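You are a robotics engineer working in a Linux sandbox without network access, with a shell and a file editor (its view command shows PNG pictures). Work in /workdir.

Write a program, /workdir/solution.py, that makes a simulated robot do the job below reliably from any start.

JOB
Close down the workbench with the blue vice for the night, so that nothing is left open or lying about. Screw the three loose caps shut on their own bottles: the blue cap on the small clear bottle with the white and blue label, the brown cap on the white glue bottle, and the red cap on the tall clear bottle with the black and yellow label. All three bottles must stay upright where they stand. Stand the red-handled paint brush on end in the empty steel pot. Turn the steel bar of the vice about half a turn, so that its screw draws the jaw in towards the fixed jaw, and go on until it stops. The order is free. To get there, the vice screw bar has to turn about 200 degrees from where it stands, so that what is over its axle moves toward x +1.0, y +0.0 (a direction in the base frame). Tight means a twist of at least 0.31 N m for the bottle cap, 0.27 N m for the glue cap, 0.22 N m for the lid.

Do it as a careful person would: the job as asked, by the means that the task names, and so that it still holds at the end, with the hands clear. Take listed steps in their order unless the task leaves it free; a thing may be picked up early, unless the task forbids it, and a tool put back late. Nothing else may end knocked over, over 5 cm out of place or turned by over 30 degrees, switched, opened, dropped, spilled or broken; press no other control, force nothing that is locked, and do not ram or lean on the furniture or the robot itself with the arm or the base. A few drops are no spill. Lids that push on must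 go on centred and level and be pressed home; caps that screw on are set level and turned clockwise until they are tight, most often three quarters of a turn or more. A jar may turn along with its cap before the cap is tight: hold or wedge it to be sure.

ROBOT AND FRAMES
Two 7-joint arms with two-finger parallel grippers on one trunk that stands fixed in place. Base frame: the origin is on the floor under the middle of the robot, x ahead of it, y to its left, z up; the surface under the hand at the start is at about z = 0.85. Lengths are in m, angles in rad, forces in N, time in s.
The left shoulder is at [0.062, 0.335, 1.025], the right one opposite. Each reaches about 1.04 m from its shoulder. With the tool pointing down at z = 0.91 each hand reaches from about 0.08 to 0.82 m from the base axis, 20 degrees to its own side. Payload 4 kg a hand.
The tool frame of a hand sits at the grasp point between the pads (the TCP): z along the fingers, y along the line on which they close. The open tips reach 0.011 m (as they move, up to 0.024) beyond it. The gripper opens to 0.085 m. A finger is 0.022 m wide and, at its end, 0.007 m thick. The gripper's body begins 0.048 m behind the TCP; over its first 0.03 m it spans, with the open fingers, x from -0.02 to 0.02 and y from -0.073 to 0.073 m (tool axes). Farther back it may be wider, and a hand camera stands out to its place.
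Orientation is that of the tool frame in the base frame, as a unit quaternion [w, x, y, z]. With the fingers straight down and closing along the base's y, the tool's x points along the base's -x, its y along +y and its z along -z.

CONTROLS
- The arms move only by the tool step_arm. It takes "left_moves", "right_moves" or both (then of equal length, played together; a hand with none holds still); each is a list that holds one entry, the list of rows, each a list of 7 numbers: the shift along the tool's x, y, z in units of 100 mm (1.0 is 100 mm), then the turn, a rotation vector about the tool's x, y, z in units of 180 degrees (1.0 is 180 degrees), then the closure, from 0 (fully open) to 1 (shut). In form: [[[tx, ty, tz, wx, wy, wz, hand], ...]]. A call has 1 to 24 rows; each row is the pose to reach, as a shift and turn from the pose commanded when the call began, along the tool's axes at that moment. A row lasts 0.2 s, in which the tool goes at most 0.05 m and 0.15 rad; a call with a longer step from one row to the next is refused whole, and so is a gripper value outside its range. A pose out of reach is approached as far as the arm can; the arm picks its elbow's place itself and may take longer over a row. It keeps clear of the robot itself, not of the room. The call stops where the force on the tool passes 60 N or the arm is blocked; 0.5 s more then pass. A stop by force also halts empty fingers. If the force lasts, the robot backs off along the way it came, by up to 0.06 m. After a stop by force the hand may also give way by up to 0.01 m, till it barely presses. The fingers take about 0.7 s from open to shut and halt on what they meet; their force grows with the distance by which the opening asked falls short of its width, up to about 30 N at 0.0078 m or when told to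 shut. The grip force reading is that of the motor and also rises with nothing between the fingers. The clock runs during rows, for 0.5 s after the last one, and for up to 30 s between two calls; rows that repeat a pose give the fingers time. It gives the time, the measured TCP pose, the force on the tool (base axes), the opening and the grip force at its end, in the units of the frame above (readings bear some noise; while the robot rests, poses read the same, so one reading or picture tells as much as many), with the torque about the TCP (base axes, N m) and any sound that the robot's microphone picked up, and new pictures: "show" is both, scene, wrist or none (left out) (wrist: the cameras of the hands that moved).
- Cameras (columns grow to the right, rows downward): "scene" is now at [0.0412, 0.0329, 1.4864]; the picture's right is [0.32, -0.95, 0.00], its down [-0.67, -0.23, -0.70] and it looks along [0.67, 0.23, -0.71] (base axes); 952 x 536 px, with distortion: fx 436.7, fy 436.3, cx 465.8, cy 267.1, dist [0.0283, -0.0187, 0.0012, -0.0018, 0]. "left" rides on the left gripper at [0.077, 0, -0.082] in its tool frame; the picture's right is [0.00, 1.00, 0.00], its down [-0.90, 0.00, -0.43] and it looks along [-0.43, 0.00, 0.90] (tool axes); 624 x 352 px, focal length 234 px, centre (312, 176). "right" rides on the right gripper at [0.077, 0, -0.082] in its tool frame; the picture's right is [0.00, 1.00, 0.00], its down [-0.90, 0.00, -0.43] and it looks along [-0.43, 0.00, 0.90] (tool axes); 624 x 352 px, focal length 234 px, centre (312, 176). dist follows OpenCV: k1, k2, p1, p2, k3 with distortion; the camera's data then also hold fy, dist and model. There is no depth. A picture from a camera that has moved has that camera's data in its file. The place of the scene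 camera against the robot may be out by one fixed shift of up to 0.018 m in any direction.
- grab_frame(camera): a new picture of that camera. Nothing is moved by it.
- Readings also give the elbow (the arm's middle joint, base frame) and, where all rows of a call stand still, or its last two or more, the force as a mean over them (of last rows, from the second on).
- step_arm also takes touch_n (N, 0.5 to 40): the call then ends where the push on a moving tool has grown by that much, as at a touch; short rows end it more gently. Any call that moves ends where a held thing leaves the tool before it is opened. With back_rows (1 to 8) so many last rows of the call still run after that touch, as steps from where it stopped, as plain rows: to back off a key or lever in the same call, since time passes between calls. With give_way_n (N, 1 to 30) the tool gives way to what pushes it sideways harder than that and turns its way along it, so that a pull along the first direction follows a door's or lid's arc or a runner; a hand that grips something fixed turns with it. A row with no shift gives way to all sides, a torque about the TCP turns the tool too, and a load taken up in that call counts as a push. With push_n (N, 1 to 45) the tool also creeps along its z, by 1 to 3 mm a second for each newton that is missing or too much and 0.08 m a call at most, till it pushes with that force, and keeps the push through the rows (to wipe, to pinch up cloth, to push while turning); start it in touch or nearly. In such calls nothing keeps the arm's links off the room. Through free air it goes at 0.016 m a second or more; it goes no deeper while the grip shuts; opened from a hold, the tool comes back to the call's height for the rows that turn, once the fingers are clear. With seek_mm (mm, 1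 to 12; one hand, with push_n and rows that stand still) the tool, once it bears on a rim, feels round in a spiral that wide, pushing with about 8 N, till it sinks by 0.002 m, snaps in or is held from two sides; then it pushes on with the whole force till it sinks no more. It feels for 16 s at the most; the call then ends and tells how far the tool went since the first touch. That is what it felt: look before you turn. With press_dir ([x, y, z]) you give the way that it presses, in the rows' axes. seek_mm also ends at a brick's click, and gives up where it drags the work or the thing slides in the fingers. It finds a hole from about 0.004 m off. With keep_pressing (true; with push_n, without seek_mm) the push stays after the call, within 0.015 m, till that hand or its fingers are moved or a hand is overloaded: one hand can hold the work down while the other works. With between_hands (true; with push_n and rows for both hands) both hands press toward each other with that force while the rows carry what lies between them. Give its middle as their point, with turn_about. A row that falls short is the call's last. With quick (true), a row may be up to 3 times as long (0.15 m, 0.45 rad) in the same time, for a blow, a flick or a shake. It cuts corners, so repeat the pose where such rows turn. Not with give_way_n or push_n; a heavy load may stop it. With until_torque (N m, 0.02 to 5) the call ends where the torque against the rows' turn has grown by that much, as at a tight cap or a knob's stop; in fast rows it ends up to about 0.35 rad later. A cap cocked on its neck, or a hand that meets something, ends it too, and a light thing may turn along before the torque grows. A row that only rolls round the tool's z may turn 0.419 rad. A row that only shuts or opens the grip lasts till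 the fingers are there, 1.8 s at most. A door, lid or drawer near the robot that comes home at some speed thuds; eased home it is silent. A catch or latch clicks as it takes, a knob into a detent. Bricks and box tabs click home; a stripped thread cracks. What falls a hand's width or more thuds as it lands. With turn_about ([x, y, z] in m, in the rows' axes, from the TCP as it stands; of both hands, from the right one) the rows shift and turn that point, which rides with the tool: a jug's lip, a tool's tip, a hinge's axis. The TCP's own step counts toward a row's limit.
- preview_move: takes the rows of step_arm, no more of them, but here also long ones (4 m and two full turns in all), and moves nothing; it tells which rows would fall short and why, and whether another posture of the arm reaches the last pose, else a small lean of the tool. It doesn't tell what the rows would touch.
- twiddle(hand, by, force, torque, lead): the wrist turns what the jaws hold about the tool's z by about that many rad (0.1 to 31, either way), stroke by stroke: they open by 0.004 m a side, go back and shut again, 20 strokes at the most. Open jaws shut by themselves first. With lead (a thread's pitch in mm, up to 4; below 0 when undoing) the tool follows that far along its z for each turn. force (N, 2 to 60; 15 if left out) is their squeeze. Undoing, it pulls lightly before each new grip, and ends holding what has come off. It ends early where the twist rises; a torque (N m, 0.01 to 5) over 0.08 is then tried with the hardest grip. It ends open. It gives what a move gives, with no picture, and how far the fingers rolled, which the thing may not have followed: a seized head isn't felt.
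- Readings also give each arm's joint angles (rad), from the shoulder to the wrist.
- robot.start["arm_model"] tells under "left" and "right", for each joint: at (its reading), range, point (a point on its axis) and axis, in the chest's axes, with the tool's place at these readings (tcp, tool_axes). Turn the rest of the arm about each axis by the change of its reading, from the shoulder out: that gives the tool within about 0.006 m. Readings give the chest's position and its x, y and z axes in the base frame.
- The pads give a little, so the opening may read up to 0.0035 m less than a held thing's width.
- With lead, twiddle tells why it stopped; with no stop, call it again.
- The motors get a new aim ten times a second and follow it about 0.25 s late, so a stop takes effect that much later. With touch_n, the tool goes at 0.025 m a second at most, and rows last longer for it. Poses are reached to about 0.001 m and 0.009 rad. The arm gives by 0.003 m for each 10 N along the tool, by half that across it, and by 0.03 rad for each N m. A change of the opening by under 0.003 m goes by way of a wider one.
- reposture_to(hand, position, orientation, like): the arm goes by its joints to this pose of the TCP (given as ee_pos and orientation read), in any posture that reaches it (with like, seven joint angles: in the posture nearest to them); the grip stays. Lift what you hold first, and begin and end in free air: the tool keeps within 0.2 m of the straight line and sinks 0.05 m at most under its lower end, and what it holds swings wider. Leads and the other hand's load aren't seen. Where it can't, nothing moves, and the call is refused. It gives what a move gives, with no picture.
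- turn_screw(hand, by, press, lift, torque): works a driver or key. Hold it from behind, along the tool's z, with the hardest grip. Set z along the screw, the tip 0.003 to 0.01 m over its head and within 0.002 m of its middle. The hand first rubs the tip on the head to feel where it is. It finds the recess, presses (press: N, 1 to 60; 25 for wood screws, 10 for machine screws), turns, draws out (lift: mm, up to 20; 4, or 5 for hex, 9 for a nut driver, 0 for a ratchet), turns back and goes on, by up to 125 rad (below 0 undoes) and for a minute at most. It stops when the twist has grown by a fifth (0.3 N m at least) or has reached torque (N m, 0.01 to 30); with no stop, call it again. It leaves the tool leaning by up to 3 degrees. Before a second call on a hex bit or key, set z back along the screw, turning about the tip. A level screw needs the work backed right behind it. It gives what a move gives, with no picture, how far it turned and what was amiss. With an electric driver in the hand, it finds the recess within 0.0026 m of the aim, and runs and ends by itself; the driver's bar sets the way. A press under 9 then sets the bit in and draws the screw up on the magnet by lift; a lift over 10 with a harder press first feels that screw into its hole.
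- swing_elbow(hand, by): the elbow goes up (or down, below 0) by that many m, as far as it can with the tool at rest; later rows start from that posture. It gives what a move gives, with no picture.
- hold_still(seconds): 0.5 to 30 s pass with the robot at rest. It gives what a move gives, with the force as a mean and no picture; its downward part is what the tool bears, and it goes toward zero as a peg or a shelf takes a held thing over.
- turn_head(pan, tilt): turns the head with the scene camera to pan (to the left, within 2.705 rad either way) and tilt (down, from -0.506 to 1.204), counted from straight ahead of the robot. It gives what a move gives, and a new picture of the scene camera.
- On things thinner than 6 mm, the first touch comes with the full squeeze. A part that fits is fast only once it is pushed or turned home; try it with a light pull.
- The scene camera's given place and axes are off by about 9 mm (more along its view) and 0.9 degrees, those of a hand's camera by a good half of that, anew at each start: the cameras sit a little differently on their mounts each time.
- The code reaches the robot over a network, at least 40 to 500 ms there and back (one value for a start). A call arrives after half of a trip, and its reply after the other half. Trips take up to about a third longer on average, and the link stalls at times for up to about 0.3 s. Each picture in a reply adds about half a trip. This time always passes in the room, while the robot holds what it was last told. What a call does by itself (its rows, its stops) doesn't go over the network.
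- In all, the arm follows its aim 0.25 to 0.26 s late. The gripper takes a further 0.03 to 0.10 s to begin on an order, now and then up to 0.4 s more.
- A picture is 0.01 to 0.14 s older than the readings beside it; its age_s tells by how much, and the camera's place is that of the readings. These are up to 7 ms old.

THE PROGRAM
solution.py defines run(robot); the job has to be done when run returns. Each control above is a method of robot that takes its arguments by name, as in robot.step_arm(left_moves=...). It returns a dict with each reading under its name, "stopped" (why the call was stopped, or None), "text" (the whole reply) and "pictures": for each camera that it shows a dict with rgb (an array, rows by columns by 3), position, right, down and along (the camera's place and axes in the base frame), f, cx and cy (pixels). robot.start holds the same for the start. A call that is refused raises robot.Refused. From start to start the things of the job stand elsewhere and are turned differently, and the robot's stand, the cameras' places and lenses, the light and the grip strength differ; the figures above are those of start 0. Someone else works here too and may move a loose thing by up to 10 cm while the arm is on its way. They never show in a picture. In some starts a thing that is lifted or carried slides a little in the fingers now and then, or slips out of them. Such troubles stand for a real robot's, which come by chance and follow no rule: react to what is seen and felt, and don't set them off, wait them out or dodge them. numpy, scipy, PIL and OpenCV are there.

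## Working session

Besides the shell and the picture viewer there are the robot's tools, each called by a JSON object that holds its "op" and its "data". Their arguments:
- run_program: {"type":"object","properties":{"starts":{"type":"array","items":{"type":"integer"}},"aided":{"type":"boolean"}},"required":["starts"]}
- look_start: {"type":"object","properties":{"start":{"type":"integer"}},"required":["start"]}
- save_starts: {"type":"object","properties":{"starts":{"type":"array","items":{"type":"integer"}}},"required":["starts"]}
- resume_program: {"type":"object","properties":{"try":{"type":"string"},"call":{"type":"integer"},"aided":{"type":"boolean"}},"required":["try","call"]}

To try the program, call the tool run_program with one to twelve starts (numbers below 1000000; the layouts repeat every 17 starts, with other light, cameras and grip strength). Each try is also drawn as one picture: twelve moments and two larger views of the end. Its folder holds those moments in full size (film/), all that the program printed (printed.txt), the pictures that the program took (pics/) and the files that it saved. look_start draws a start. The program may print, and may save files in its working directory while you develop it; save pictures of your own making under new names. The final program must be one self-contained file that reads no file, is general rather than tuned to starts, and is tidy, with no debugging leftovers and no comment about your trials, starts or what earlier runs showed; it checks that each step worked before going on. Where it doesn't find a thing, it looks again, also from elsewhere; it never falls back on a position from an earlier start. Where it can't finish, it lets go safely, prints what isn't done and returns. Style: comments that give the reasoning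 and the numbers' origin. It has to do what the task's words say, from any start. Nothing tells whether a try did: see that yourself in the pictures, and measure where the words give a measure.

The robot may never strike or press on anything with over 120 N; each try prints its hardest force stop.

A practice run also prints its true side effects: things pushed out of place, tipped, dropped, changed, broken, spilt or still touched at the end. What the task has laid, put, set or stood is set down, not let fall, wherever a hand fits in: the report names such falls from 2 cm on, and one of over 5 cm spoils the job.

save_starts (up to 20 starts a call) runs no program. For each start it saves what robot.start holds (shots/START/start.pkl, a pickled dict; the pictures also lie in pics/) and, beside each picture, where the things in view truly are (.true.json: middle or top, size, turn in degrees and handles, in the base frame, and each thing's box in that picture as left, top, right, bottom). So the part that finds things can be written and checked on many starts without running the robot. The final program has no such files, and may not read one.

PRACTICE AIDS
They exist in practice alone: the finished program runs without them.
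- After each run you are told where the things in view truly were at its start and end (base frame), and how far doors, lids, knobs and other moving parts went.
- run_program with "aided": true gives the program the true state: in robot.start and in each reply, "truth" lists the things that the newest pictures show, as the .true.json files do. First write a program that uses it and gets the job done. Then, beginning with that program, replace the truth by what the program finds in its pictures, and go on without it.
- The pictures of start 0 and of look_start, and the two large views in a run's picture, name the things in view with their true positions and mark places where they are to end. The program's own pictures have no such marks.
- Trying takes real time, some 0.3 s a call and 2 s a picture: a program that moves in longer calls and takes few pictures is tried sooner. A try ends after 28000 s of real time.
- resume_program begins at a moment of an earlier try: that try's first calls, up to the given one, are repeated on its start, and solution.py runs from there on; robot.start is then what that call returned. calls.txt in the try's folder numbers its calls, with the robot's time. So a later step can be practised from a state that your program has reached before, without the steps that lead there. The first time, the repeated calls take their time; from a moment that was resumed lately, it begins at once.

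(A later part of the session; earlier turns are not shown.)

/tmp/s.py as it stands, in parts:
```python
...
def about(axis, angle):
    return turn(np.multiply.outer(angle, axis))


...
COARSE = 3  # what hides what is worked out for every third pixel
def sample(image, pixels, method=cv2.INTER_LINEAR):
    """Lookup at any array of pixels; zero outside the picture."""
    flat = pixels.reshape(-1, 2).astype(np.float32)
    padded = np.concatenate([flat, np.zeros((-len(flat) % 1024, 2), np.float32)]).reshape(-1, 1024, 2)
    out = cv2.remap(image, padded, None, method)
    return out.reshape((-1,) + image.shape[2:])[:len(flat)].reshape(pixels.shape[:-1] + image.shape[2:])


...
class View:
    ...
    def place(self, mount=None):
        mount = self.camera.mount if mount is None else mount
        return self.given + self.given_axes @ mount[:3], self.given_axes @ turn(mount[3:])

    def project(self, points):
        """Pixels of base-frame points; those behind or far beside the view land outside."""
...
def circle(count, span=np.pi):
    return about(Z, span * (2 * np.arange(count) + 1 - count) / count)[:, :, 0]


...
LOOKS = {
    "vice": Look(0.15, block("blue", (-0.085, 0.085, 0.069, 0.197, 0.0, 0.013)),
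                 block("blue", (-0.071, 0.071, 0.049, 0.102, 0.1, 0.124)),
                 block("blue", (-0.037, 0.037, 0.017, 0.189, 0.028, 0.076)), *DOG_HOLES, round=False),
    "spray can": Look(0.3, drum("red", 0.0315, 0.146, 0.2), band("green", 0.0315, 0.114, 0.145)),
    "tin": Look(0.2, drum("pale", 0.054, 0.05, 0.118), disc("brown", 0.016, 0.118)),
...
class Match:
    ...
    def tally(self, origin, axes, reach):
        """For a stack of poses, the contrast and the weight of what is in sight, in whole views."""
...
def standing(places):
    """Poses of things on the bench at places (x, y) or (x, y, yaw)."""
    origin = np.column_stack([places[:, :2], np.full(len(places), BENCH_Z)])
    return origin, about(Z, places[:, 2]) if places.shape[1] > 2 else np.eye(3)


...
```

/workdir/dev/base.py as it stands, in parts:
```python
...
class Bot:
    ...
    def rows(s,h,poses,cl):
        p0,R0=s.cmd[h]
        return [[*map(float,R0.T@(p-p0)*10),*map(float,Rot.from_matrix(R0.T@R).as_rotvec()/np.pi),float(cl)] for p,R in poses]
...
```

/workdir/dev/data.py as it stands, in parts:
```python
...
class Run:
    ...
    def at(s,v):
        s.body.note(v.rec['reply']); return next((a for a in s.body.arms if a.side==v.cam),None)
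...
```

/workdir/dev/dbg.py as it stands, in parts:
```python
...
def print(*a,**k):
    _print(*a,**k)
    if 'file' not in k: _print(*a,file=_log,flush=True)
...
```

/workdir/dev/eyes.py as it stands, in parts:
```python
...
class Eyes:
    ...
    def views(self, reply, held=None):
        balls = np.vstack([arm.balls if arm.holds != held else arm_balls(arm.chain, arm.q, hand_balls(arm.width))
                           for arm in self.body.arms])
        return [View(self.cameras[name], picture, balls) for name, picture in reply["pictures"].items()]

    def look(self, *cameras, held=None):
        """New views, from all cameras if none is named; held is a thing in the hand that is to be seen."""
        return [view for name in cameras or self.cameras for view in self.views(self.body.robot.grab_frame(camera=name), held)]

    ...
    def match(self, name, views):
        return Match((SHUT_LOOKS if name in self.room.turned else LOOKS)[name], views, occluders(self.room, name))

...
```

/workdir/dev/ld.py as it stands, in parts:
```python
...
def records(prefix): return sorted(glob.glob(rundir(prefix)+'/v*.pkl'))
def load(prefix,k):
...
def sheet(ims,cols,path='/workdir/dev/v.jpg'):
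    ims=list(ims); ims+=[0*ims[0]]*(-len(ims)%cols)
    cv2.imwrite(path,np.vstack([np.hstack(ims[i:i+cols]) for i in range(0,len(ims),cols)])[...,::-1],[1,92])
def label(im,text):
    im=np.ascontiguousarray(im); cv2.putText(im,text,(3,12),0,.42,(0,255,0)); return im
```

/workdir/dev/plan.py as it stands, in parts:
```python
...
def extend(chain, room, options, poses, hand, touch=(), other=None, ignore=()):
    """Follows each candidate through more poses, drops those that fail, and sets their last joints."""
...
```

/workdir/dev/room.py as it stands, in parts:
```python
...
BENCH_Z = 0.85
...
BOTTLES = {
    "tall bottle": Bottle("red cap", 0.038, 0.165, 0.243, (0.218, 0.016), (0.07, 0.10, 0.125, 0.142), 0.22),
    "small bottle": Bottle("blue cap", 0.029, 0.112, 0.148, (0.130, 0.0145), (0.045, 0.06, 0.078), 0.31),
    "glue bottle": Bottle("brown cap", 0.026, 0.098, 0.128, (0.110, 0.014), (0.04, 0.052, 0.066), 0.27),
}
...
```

```bash
cd /workdir/runs; grep -n "tall bottle" 018_start103/log.txt | cut -c1-220 | head -50; echo; grep -n -B14 -A3 "did not go over" 018_start104/log.txt | cut -c1-260 | head -40
```

```text
11:      hunt tall bottle 11v s=0.28 True err [-0.9  0. ]
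77:  ready_cap ['tall bottle'] t=289.7 real=22 v39 sc 8.3 turn left yaw 49 lean 47 roll 0 stroke 70 gap 29 | hold yaw 61 lean 87 roll -180 h 0.142 in 0.016 gap 21
78:      confirm tall bottle 1v s=0.02 False err [-0.9  0. ]
79:      confirm tall bottle 3v s=0.16 True err [-3.4 -1.2]
80:  pinpoint ['tall bottle'] t=292.6 real=4 v42 left [0.7878 0.2809 1.19  ] w 0.0342 True
81:      confirm tall bottle 1v s=0.10 False err [-3.4 -1.2]
82:      confirm tall bottle 3v s=0.07 False err [-3.4 -1.2]
83:      hunt tall bottle 3v s=0.08 False err [-3.4 -1.2]
84:      confirm tall bottle 3v s=0.07 False err [-3.4 -1.2]
85:      hunt tall bottle 3v s=0.08 False err [-3.4 -1.2]
86:      confirm tall bottle 3v s=0.07 False err [-3.4 -1.2]
87:  pinpoint ['tall bottle'] t=302.0 real=5 v45 right [0.7802 0.2476 0.9966] w 0.0851 False
88:  !hold_bottle: the tall bottle is no longer where it was
89:While closing the tall bottle: the tall bottle is no longer where it was.
91:      hunt tall bottle 3v s=0.15 False err [-3.4 -1.2]
96:      hunt tall bottle 5v s=0.26 True err [-0.5 -0.4]
97:  ready_cap ['tall bottle'] t=322.6 real=1 v56 sc 5.6 turn left yaw 49 lean 47 roll 0 stroke 70 gap 29 | hold yaw 60 lean 87 roll -180 h 0.142 in 0.016 gap 21
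98:      confirm tall bottle 1v s=0.00 False err [-0.5 -0.4]
99:      confirm tall bottle 3v s=0.15 False err [-0.5 -0.4]
100:      hunt tall bottle 3v s=0.15 False err [-0.5 -0.4]
101:  look_at ['tall bottle'] t=330.5 real=9 v60 right [0.7783 0.0535 1.0443] w 0.0851 1
102:      confirm tall bottle 4v s=0.31 True err [-0.8 -0.6]
103:  pinpoint ['tall bottle'] t=336.0 real=24 v60 left [0.7879 0.2807 1.1901] w 0.034 True
104:      confirm tall bottle 1v s=0.11 False err [-0.8 -0.6]
105:      confirm tall bottle 3v s=0.08 False err [-0.8 -0.6]
106:      hunt tall bottle 3v s=0.08 False err [-0.8 -0.6]
107:      confirm tall bottle 3v s=0.08 False err [-0.8 -0.6]
108:      hunt tall bottle 3v s=0.08 False err [-0.8 -0.6]
109:      confirm tall bottle 3v s=0.08 False err [-0.8 -0.6]
110:  pinpoint ['tall bottle'] t=345.0 real=5 v63 right [0.7811 0.2466 0.9967] w 0.0851 False
111:  !hold_bottle: the tall bottle is no longer where it was
112:While closing the tall bottle: the tall bottle is no longer where it was.
114:      hunt tall bottle 3v s=0.16 False err [-0.8 -0.6]
119:      hunt tall bottle 5v s=0.25 True err [-0.9 -0.7]
120:  ready_cap ['tall bottle'] t=365.9 real=1 v74 sc 5.6 turn left yaw 49 lean 47 roll 0 stroke 70 gap 29 | hold yaw 60 lean 87 roll -180 h 0.142 in 0.016 gap 21
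121:      confirm tall bottle 1v s=0.03 False err [-0.9 -0.7]
122:      confirm tall bottle 3v s=0.15 False err [-0.9 -0.7]
123:      hunt tall bottle 3v s=0.15 False err [-0.9 -0.7]
124:  look_at ['tall bottle'] t=373.5 real=10 v78 right [0.7779 0.0528 1.0433] w 0.0851 1
125:      confirm tall bottle 4v s=0.29 True err [-0.9 -1.5]
126:  pinpoint ['tall bottle'] t=378.9 real=24 v78 left [0.7877 0.2809 1.1902] w 0.034 True
127:      confirm tall bottle 1v s=0.10 False err [-0.9 -1.5]
128:      confirm tall bottle 3v s=0.08 False err [-0.9 -1.5]
129:      hunt tall bottle 3v s=0.07 False err [-0.9 -1.5]
130:      confirm tall bottle 3v s=0.08 False err [-0.9 -1.5]
131:      hunt tall bottle 3v s=0.07 False err [-0.9 -1.5]
132:      confirm tall bottle 3v s=0.08 False err [-0.9 -1.5]
133:  pinpoint ['tall bottle'] t=387.7 real=4 v81 right [0.7806 0.2464 0.9964] w 0.0851 False
134:  !hold_bottle: the tall bottle is no longer where it was
135:While closing the tall bottle: the tall bottle is no longer where it was.

51-  pinpoint ['blue cap'] t=222.4 real=1 v27 left [0.519  0.1208 0.9068] w 0.0486 True
52-  fetch_cap ['blue cap'] t=229.5 real=19 v27 left [0.5359 0.1255 0.9578] w 0.0295 None
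53-  ready_cap ['small bottle'] t=229.5 real=27 v27 sc 8.7 turn left yaw -120 lean 28 roll -180 stroke 80 gap 23 | hold yaw 23 lean 76 roll 0 h 0.078 in 0.016 gap 31
54-      confirm small bottle 1v s=0.50 True err [-1.2  0.3]
55-  pinpoint ['small bottle'] t=232.3 real=2 v28 left [0.5203 0.2801 1.1094] w 0.0295 True
56-      confirm small bottle 1v s=0.47 True err [1.3 0.5]
57-  pinpoint ['small bottle'] t=246.0 real=2 v29 right [0.4297 0.2185 0.9481] w 0.085 True
58-  hold_bottle ['small bottle'] t=259.8 real=32 v29 right [0.5007 0.2481 0.9285] w 0.057 None
59-      confirm small bottle 1v s=0.53 True err [-0.7  0. ]
60-      in_hand ['0.45'] [ 4.3  0.  -5. ] err (array([ 2.8, -0.4, -4.4]), 0)
61-  held_cap [] t=259.8 real=1 v31 left [0.5204 0.2798 1.1092] w 0.0295 [0.0113 0.     0.0231]
62-    stop: 271.2 stopped in row 3 (left hand): the force on the tool changed by as much as was asked; the commanded pose now li [array([-1.4,  0.6,  0.3]), array([ 0.3,  0.4, -0.8])]
63-    stop: 279.1 stopped in row 4 (left hand): it sank and bears again, or is held from two sides; the commanded pose is now th [array([ 0.5, -0.1, -0.2]), array([ 1.1, -0.1,  0. ])]
64-    text: 279.1 the left tool went since the first touch: [0.0034, 0.0031, -0.0094]
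65:  !seat_cap: the blue cap did not go over the neck
66:While closing the small bottle: the blue cap did not go over the neck.
67-    stop: 310.0 stopped in row 4 (left hand): the force on the tool changed by as much as was asked; the commanded pose now li [array([ 0.9, -0.2,  0.7]), array([-0.2,  0.8, -0.5])]
68-  lower [] t=310.0 real=14 v31 left [0.3668 0.1731 0.8786] w 0.0295 0.0005013129957617268
69-  lay_cap [] t=315.9 real=30 v31 left [0.3868 0.2796 1.3943] w 0.0484 None
```

```bash
cd /workdir/runs; grep -n "pot" 018_start112/log.txt | cut -c1-200 | head -50; echo; grep -n -B8 -A3 "not quite" 018_start110/log.txt | cut -c1-200 | head -30; grep -h MOVED 018*/log.txt
```

```text
14:      hunt pot 11v s=0.61 True err [ 1.2 -0.3]
117:      confirm pot 1v s=0.09 False err [ 1.2 -0.3]
118:      confirm pot 3v s=0.04 False err [ 1.2 -0.3]
119:      hunt pot 3v s=0.20 False err [ 1.2 -0.3]
120:  look_at ['pot'] t=503.8 real=0 v70 right [ 0.3764 -0.4266  1.3943] w 0.085 0
121:      confirm pot 3v s=0.04 False err [ 1.2 -0.3]
122:      hunt pot 3v s=0.20 False err [ 1.2 -0.3]
123:      confirm pot 3v s=0.04 False err [ 1.2 -0.3]
124:  pinpoint ['pot'] t=503.8 real=3 v70 left [0.8588 0.3393 1.1003] w 0.0215 False
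125:While standing the brush in the pot: the pot is no longer where it was.
127:      hunt pot 3v s=0.23 False err [ 1.2 -0.3]
132:      hunt pot 5v s=0.22 False err [ 1.2 -0.3]
133:While standing the brush in the pot: the pot is nowhere to be seen.
151:      hunt pot 3v s=0.58 True err [ 1.6 -0.3]
159:      confirm pot 1v s=0.13 False err [ 1.6 -0.3]
160:      confirm pot 3v s=0.21 False err [ 1.6 -0.3]
161:      hunt pot 3v s=0.21 False err [ 1.6 -0.3]
162:  look_at ['pot'] t=647.7 real=9 v102 right [0.7353 0.1227 1.0438] w 0.0 1
163:      confirm pot 4v s=0.41 True err [1.3 0.4]
164:  pinpoint ['pot'] t=653.9 real=21 v102 left [0.8508 0.3474 1.1   ] w 0.0218 True
169:  potted [] t=669.7 real=3 v108 True
170:      potted ['0.62']
171:Done: standing the brush in the pot.

98-  glance [] t=414.9 real=5 v50 None
99-      confirm brush 1v s=0.32 True err [  1.3   2.2 -10.1]
100-  pinpoint ['brush'] t=423.6 real=1 v51 right [ 0.544  -0.0456  0.978 ] w 0.0441 True
101-   MOVED brush [ 0.519  -0.113  -1.9199] [ 0.568  -0.036  -1.9722] t 427.3 [array([0.3869, 0.2794, 1.3938]), array([ 0.5419, -0.056 ,  0.9111])]
102-      confirm brush 1v s=0.08 False err [-47.7 -74.8  42.3]
103-      confirm brush 3v s=0.05 False err [-47.7 -74.8  42.3]
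104-      hunt brush 3v s=0.43 True err [ 1.  -0.7 -5.9]
105-  pinpoint ['brush'] t=427.3 real=5 v54 right [ 0.5419 -0.056   0.9111] w 0.0441 True
106:  !fetch_brush: the brush is not quite as it was seen before
107:While standing the brush in the pot: the brush is not quite as it was seen before.
108-  glance [] t=433.6 real=4 v57 None
109-      confirm brush 1v s=0.41 True err [ 0.  -1.4 -5.9]
110-  pinpoint ['brush'] t=443.4 real=1 v58 left [0.5961 0.0277 0.979 ] w 0.0439 True
   MOVED brush [ 0.519  -0.113  -1.9199] [ 0.568  -0.036  -1.9722] t 427.3 [array([0.3869, 0.2794, 1.3938]), array([ 0.5419, -0.056 ,  0.9111])]
```

```bash
cd /workdir/dev; cat > sv.py <<'E'
"""sv.py RUN NAME k... : whole views with the probes of NAME drawn at its believed place"""
from ld import *
import sys
def draw(s,v,n,held=None):
    im=v.rgb.copy()
    if n in s.room.at:
        m=s.eyes.match(n,[v]); rows=m.look.rows; o=np.append(s.room.at[n][:2],BENCH_Z)
        eye=v.place()[0]-o; A=about(Z,np.arctan2(eye[1],eye[0])) if m.look.round else about(Z,s.room.at[n][2])
        P=o+rows[:,:3]@A.T; px=v.project(P); d=sample(m.views[0][1],px/COARSE,cv2.INTER_NEAREST)>np.linalg.norm(P-v.place()[0],axis=1)
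        for p,ok in zip(px,d): cv2.circle(im,tuple(map(int,p.round())),1,(0,255,0) if ok else (255,0,255),-1)
    return cv2.resize(im,(624,352))
if __name__=='__main__':
    ims=[]
    for spec in sys.argv[1:]:
        run,n,ks=spec.split(':')
        for k in map(int,ks.split(',')):
            s=load(run,k)
            for v in s.views(): ims.append(label(draw(s,v,n),f'{run[-3:]} {k} {s.tag}'))
    sheet(ims,2)
E
OMP_NUM_THREADS=1 python3 sv.py "018_start103:tall bottle:40,41,43,60" "018_start112:pot:68,69" "018_start104:small bottle:30,31"
```

```text
(no output)
```

View /workdir/dev/v.jpg

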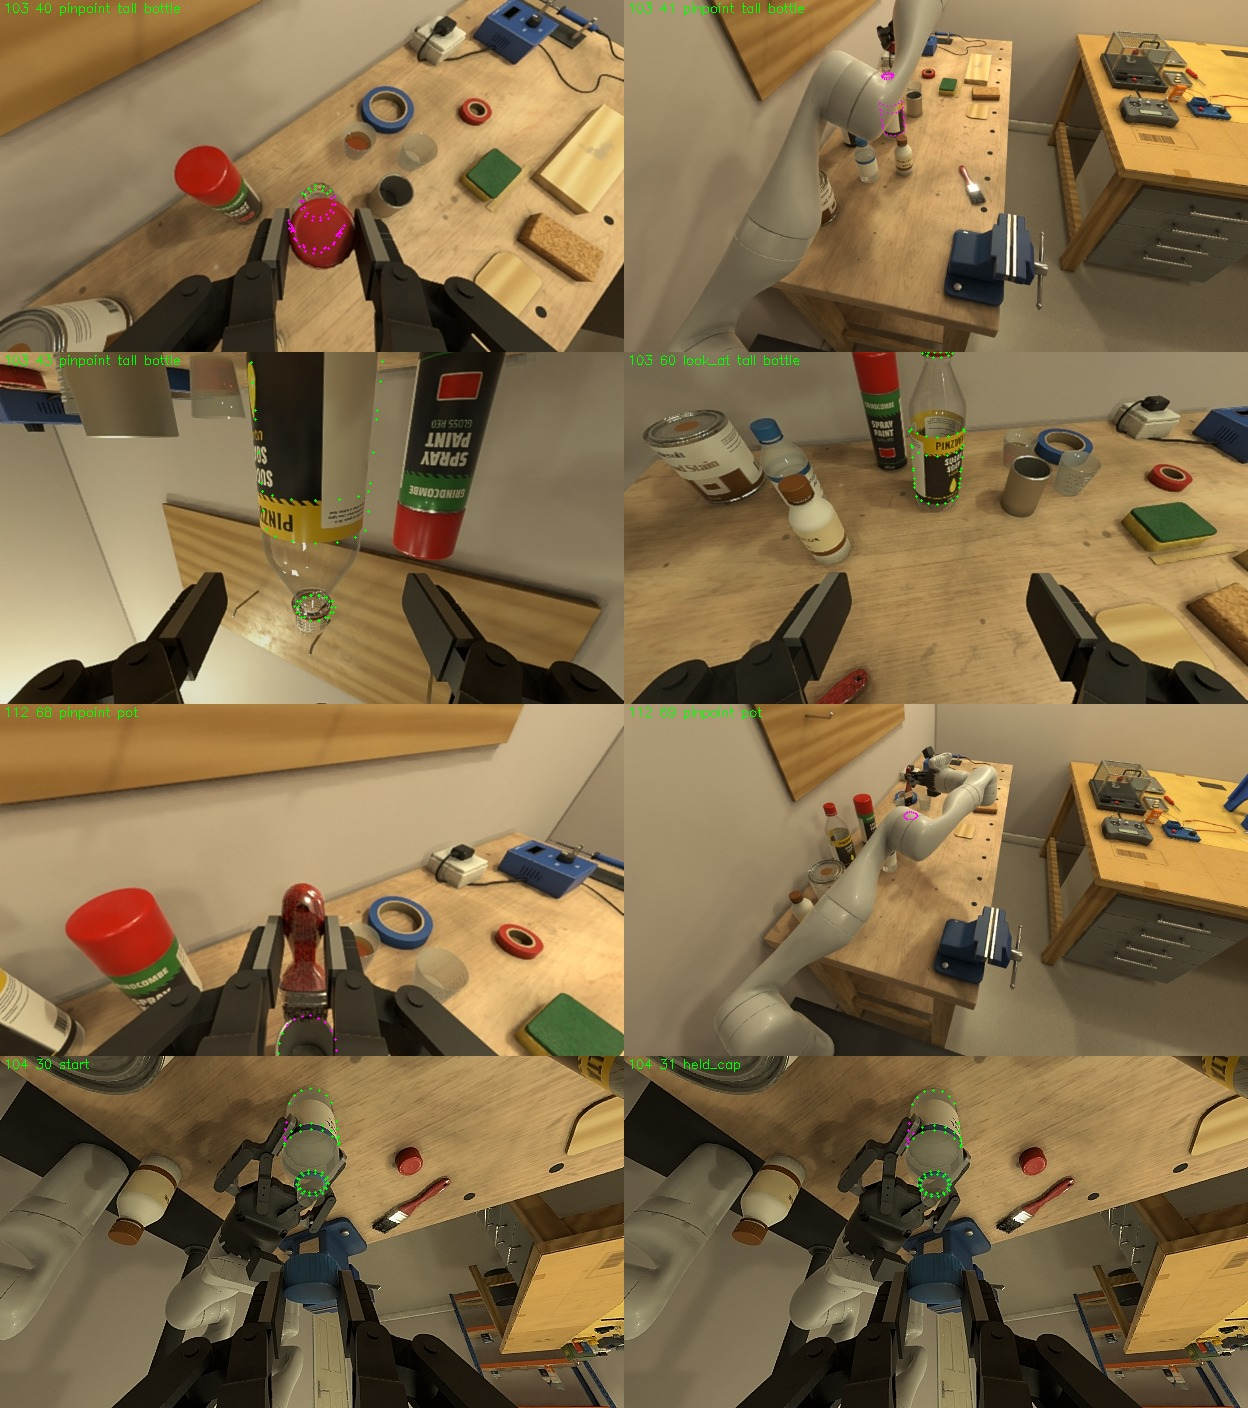

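```bash
cd /workdir/runs; for d in 013* 017* 018*; do echo -n "$d: "; grep -A1 "in_hand" $d/log.txt | grep -B1 held_cap | grep in_hand | sed 's/ *in_hand //; s/array//; s/  */ /g' | tr '\n' '|'; echo; done; echo; for d in 013* 017* 018*; do echo -n "$d: "; grep -A1 "in_hand" $d/log.txt | grep -B1 held_brush | grep in_hand | sed 's/ *in_hand //; s/array//; s/  */ /g' | tr '\n' '|'; echo; done; grep -c "since the first touch" 018*/log.txt; grep -h "since the first touch" 018*/log.txt; grep -h "ready_cap" 018*/log.txt | cut -c12-170 | sed 's/t=.*sc//' | sort | uniq
```

```text
013_start19: ['0.42'] [0. 0. 0.] err (([-2.3, -0.2, 1.1]), 0)|['0.69'] [0. 0. 0.] err (([-1.9, -0.4, 1.1]), 180)|['0.49'] [0. 0. 0.] err (([-1.5, 0.3, 1.2]), 179)|['0.49'] [0. 0. 0.] err (([-2.8, -0.2, 0.5]), 180)|['0.57'] [0. 0. 0.] err (([-1.5, -0.2, 0.4]), 180)|['0.50'] [0. 0. 0.] err (([-2.3, 0.2, -1.2]), 179)|['0.50'] [0. 0. 0.] err (([-2.1, -0.1, 0.5]), 180)|['0.65'] [0. 0. 0.] err (([-1.9, -0.1, 1.3]), 180)|['0.71'] [0. 0. 0.] err (([-1.7, 0.4, -0.6]), 0)|['0.69'] [0. 0. 0.] err (([-2.2, 0. , -0.4]), 180)|['0.69'] [0. 0. 0.] err (([-1.6, 0.1, -0. ]), 180)|['0.69'] [0. 0. 0.] err (([-1. , -0.6, -0.5]), 180)|['0.69'] [0. 0. 0.] err (([-1.2, -0.5, 0.3]), 180)|['0.67'] [0. 0. 0.] err (([-0.6, -0.1, -1. ]), 180)|['0.66'] [0. 0. 0.] err (([-0.8, 0.4, 1.6]), 176)|['0.54'] [0. 0. 0.] err (([-1.5, 0.6, -0.4]), 178)|['0.56'] [0. 0. 0.] err (([-1.6, 0.1, 0.4]), 180)|
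013_start22: ['0.40'] [0. 0. 0.] err (([-0.9, -0.3, -0.6]), 0)|['0.59'] [0. 0. 0.] err (([-1.3, -0. , -0.2]), 1)|['0.72'] [-3.3 0. -1.2] err (([-3.5, 0.2, 3.4]), 3)|
017_start20: 
017_start23: ['0.67'] [0. 0. 0.] err (([ 0.2, 0.2, -0.6]), 0)|['0.75'] [0. 0. 0.] err (([-1.1, 0.6, -0.7]), 1)|
017_start26: ['0.53'] [0. 0. 0.] err (([-1.1, 0.2, 0.1]), 0)|['0.68'] [0. 0. 0.] err (([-0.6, -0.3, -0.9]), 0)|['0.61'] [0. 0. 0.] err (([-0.6, 0.4, 0.2]), 2)|
018_start102: ['0.65'] [0. 0. 0.] err (([ 0.4, 0.4, -1. ]), 0)|['0.68'] [0. 0. 0.] err (([-0.1, -0.6, -0.5]), 0)|['0.55'] [0. 0. 0.] err (([-0.3, 0.2, 0.8]), 0)|
018_start103: ['0.69'] [0. 0. 0.] err (([-1.8, 0. , -1.3]), 0)|['0.64'] [0. 0. 0.] err (([0. , 0.2, 0.3]), 0)|['0.66'] [0. 0. 0.] err (([-0.1, -0.2, -0.3]), 1)|
018_start104: ['0.44'] [0. 0. 0.] err (([-1.3, 0.1, 1.7]), 0)|['0.45'] [ 4.3 0. -5. ] err (([ 2.8, -0.4, -4.4]), 0)|['0.67'] [0. 0. 0.] err (([-0.2, 0.2, 0.5]), 0)|['0.60'] [0. 0. 0.] err (([ 0.7, 0.3, -0. ]), 0)|
018_start109: ['0.68'] [0. 0. 0.] err (([ 0.3, -0.3, -0.5]), 0)|['0.29'] [ 3.8 0. -2.8] err (([ 3.4, -0.1, -2.5]), 1)|['0.71'] [0. 0. 0.] err (([ 1.3, -0.2, 0.6]), 0)|
018_start110: ['0.43'] [0. 0. 0.] err (([ 0.9, -0.2, -1.2]), 0)|['0.57'] [0. 0. 0.] err (([-0.3, -0.4, -0. ]), 0)|['0.59'] [0. 0. 0.] err (([-0.6, -0.5, 0.2]), 0)|
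018_start112: ['0.68'] [0. 0. 0.] err (([-0.6, -0.6, -0.2]), 0)|['0.69'] [0. 0. 0.] err (([-0.4, 0.3, 0.1]), 0)|['0.70'] [-3. 0. 0.] err (([-1.8, 0.7, 1.2]), 4)|

013_start19: ['0.40'] [0. 0. 0.] err [ 2.3 1.3 102.2]|['0.27'] [ 1. -0.4 3.8] err [ 0.2 -1.2 -0.7]|
013_start22: ['0.43'] [0. 0. 0.] err [-1. 0.8 -1.4]|['0.33'] [ 2.3 -0.4 1.4] err [-0.7 -1.2 3.9]|
017_start20: ['0.42'] [0. 0. 0.] err [ 2.5 -3.1 -2.8]|['0.36'] [ 4.7 0.2 -2.6] err [-2.9 -1.6 0.9]|
017_start23: ['0.51'] [0. 0. 0.] err [3.2 0.6 0.7]|['0.28'] [0. 0. 0.] err [2.7 0.7 1.6]|
017_start26: ['0.23'] [0. 0. 0.] err [-1.8 -0.5 -0.6]|['0.26'] [0. 0. 0.] err [-1.7 -0.7 -1.5]|
018_start102: ['0.47'] [0. 0. 0.] err [ 1.1 -1.8 0.7]|['0.30'] [0. 0. 0.] err [ 1. -0.7 -1.2]|
018_start103: ['0.42'] [0. 0. 0.] err [ 3.2 -1.2 -0.1]|['0.31'] [0. 0. 0.] err [3.5 0.2 1.4]|
018_start104: ['0.39'] [0. 0. 0.] err [ 1.6 0.4 -2.3]|['0.26'] [0. 0. 0.] err [ 2. -1.2 -1.7]|
018_start109: ['0.42'] [0. 0. 0.] err [ 2.8 -0.4 -0.9]|['0.23'] [0. 0. 0.] err [ 2.4 -2.1 0.8]|
018_start110: ['0.44'] [0. 0. 0.] err [ 0.4 0.6 -2. ]|['0.38'] [0. 0. 0.] err [ 2.1 -0.4 1. ]|
018_start112: ['0.40'] [0. 0. 0.] err [1.3 2.2 0.3]|['0.46'] [0. 0. 0.] err [-2.8 0.7 -0.6]|['0.34'] [0. 0. 0.] err [-1.8 1.2 -0.7]|
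018_start102/log.txt:1
018_start103/log.txt:1
018_start104/log.txt:3
018_start109/log.txt:3
018_start110/log.txt:2
018_start112/log.txt:0
    text: 137.6 the left tool went since the first touch: [0.0007, 0.0, -0.0092]
    text: 118.1 the left tool went since the first touch: [0.0011, 0.0015, -0.0092]
    text: 146.9 the left tool went since the first touch: [0.0019, -0.0021, -0.0091]
    text: 279.1 the left tool went since the first touch: [0.0034, 0.0031, -0.0094]
    text: 385.1 the left tool went since the first touch: [-0.0023, -0.0012, -0.0094]
    text: 148.3 the left tool went since the first touch: [-0.0003, -0.0001, 0.0001]
    text: 286.3 the left tool went since the first touch: [0.0039, 0.0035, -0.0094]
    text: 404.7 the left tool went since the first touch: [0.0017, 0.0001, -0.0151]
    text: 119.6 the right tool went since the first touch: [-0.0006, 0.0019, -0.0092]
    text: 347.3 the left tool went since the first touch: [-0.0024, 0.0001, -0.0152]
 ['glue bottle']  6.2 turn left yaw -50 lean 0 roll 0 stroke 70 gap 12 | hold yaw 81 lean 76 roll 0 h 0.066 in 0.007 gap 7
 ['glue bottle']  7.1 turn left yaw -70 lean 0 roll 0 stroke 60 gap 10 | hold yaw 71 lean 76 roll 0 h 0.052 in 0.016 gap 9
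 ['glue bottle']  8.1 turn left yaw -61 lean 0 roll 0 stroke 80 gap 24 | hold yaw 70 lean 87 roll 0 h 0.066 in 0.016 gap 11
 ['glue bottle']  8.2 turn left yaw -69 lean 15 roll 0 stroke 70 gap 19 | hold yaw 74 lean 76 roll 0 h 0.066 in 0.016 gap 16
 ['glue bottle']  8.5 turn left yaw -152 lean 15 roll -180 stroke 80 gap 19 | hold yaw -13 lean 65 roll -180 h 0.066 in 0.016 gap 28
 ['glue bottle']  8.8 turn left yaw -60 lean 28 roll -180 stroke 90 gap 21 | hold yaw 71 lean 76 roll 0 h 0.066 in 0.016 gap 32
 ['glue bottle']  9.4 turn right yaw 55 lean 0 roll 0 stroke 100 gap 37 | hold yaw -66 lean 87 roll -180 h 0.066 in 0.016 gap 38
 ['small bottle']  8.0 turn right yaw 23 lean 15 roll 0 stroke 60 gap 12 | hold yaw -5 lean 65 roll -180 h 0.078 in 0.016 gap 22
 ['small bottle']  8.5 turn left yaw 81 lean 0 roll 0 stroke 100 gap 25 | hold yaw 31 lean 87 roll 0 h 0.078 in 0.016 gap 15
 ['small bottle']  8.7 turn left yaw -120 lean 28 roll -180 stroke 80 gap 23 | hold yaw 23 lean 76 roll 0 h 0.078 in 0.016 gap 31
 ['small bottle']  8.7 turn left yaw 63 lean 0 roll 0 stroke 70 gap 18 | hold yaw 30 lean 65 roll -180 h 0.078 in 0.016 gap 22
 ['small bottle']  8.8 turn left yaw -125 lean 15 roll -180 stroke 100 gap 31 | hold yaw 10 lean 87 roll 0 h 0.078 in 0.016 gap 22
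 ['small bottle']  8.8 turn left yaw -30 lean 0 roll 0 stroke 90 gap 27 | hold yaw 103 lean 87 roll 0 h 0.078 in 0.016 gap 18
 ['small bottle']  9.0 turn left yaw -40 lean 0 roll 0 stroke 100 gap 25 | hold yaw 90 lean 87 roll 0 h 0.078 in 0.016 gap 22
 ['tall bottle']  5.6 turn left yaw 49 lean 47 roll 0 stroke 70 gap 29 | hold yaw 60 lean 87 roll -180 h 0.142 in 0.016 gap 21
 ['tall bottle']  5.6 turn left yaw 49 lean 47 roll 0 stroke 70 gap 29 | hold yaw 61 lean 76 roll -180 h 0.142 in 0.016 gap 18
 ['tall bottle']  5.6 turn left yaw 49 lean 47 roll 0 stroke 70 gap 29 | hold yaw 61 lean 87 roll -180 h 0.142 in 0.016 gap 21
 ['tall bottle']  7.5 turn left yaw 99 lean 47 roll 0 stroke 60 gap 21 | hold yaw 67 lean 65 roll -180 h 0.125 in 0.016 gap 13
 ['tall bottle']  7.8 turn left yaw 35 lean 56 roll 0 stroke 50 gap 37 | hold yaw 36 lean 87 roll 0 h 0.1 in 0.016 gap 21
 ['tall bottle']  8.0 turn left yaw 28 lean 56 roll 0 stroke 50 gap 30 | hold yaw 29 lean 87 roll 0 h 0.1 in 0.016 gap 21
 ['tall bottle']  8.3 turn left yaw 49 lean 47 roll 0 stroke 70 gap 29 | hold yaw 61 lean 87 roll -180 h 0.142 in 0.016 gap 21
 ['tall bottle']  8.3 turn left yaw 80 lean 28 roll -180 stroke 60 gap 32 | hold yaw 83 lean 87 roll 0 h 0.1 in 0.016 gap 20
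 ['tall bottle']  8.8 turn left yaw 33 lean 28 roll 0 stroke 90 gap 33 | hold yaw 60 lean 87 roll -180 h 0.142 in 0.016 gap 21
```

```bash
cd /workdir/dev; cat > t_a.py <<'E'
from ld import *
rng=np.random.default_rng(0); res={}
for d in sorted(glob.glob('/workdir/runs/018*')):
    run=d.split('/')[-1]; R=records(run); tags=[pickle.load(open(f,'rb'))['tag'] for f in R]
    k=0
    while k<len(R):
        if tags[k]=='glance':
            ss=[load(run,j) for j in range(k,k+3)]; s=ss[0]; views=[v for x in ss for v in x.views()]; names=set(s.room.at)-{'vice'}; k+=3; kind='glance'
        elif tags[k].startswith('pinpoint'):
            s=load(run,k); views=s.views(); names={tags[k][9:]}&set(s.room.at); k+=1; kind='pin'
        else: k+=1; continue
        for n in names:
            if n=='pot' and 'brush' not in s.room.at and not any(s.rec['holds']): continue
            s.room.turned={b:0 for b in BOTTLES if BOTTLES[b].cap not in s.room.at and BOTTLES[b].cap not in s.rec['holds']}
            m=s.eyes.match(n,views); p=s.room.at[n]
            off=np.zeros((9,len(p))); off[1:,:2]=circle(8)[:,:2]*rng.uniform(.04,.1,(8,1))
            c,seen=m.tally(*standing(p+off),0.004); r=c/np.maximum(seen,1e-3)/LOOKS[n].sure
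            e=res.setdefault((n,kind),([],[]))
            if seen[0]>.7: e[0].append(r[0])
            e[1].extend(r[1:][seen[1:]>.7])
for k,(a,b) in sorted(res.items()): print(k,len(a),'present',np.percentile(a or [0],[0,5,50]).round(2),'empty',np.percentile(b or [0],[50,90,99,100]).round(2))
E
OMP_NUM_THREADS=1 python3 t_a.py
```

```text
('blue cap', 'glance') 14 present [2.25 2.27 2.43] empty [0.   0.   0.02 0.02]
('blue cap', 'pin') 14 present [2.77 2.8  2.86] empty [0.   0.   0.01 0.24]
('brown cap', 'glance') 6 present [1.59 1.62 1.94] empty [-0.  0.  0.  0.]
('brown cap', 'pin') 14 present [1.7  1.77 2.78] empty [-0.    0.    0.03  0.08]
('brush', 'glance') 37 present [1.67 1.71 1.91] empty [-0.    0.14  0.47  0.53]
('brush', 'pin') 17 present [0.06 0.08 2.27] empty [0.   0.2  0.67 0.79]
('glue bottle', 'glance') 43 present [1.87 2.08 4.1 ] empty [-0.03  0.11  0.32  0.5 ]
('glue bottle', 'pin') 12 present [1.33 1.51 2.48] empty [-0.02  0.16  0.26  0.29]
('pot', 'glance') 37 present [2.59 2.61 2.75] empty [-0.03  0.04  0.19  0.3 ]
('pot', 'pin') 8 present [1.8  2.02 2.77] empty [-0.05  0.11  0.31  0.34]
('red cap', 'glance') 20 present [2.08 2.11 2.21] empty [-0.    0.    0.35  0.53]
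('red cap', 'pin') 12 present [2.54 2.6  2.83] empty [0.   0.   0.32 0.73]
('small bottle', 'glance') 35 present [1.11 1.43 2.98] empty [-0.01  0.1   0.34  0.62]
('small bottle', 'pin') 14 present [1.63 1.77 2.94] empty [-0.    0.29  0.78  1.07]
('spray can', 'glance') 44 present [2.53 2.55 2.72] empty [-0.02  0.09  0.3   0.37]
('tall bottle', 'glance') 36 present [0.87 0.93 2.54] empty [-0.01  0.15  0.44  0.77]
('tall bottle', 'pin') 14 present [0.96 1.13 1.3 ] empty [0.   0.29 0.65 0.7 ]
('tin', 'glance') 36 present [2.15 2.16 2.61] empty [-0.01  0.16  0.31  0.48]
```

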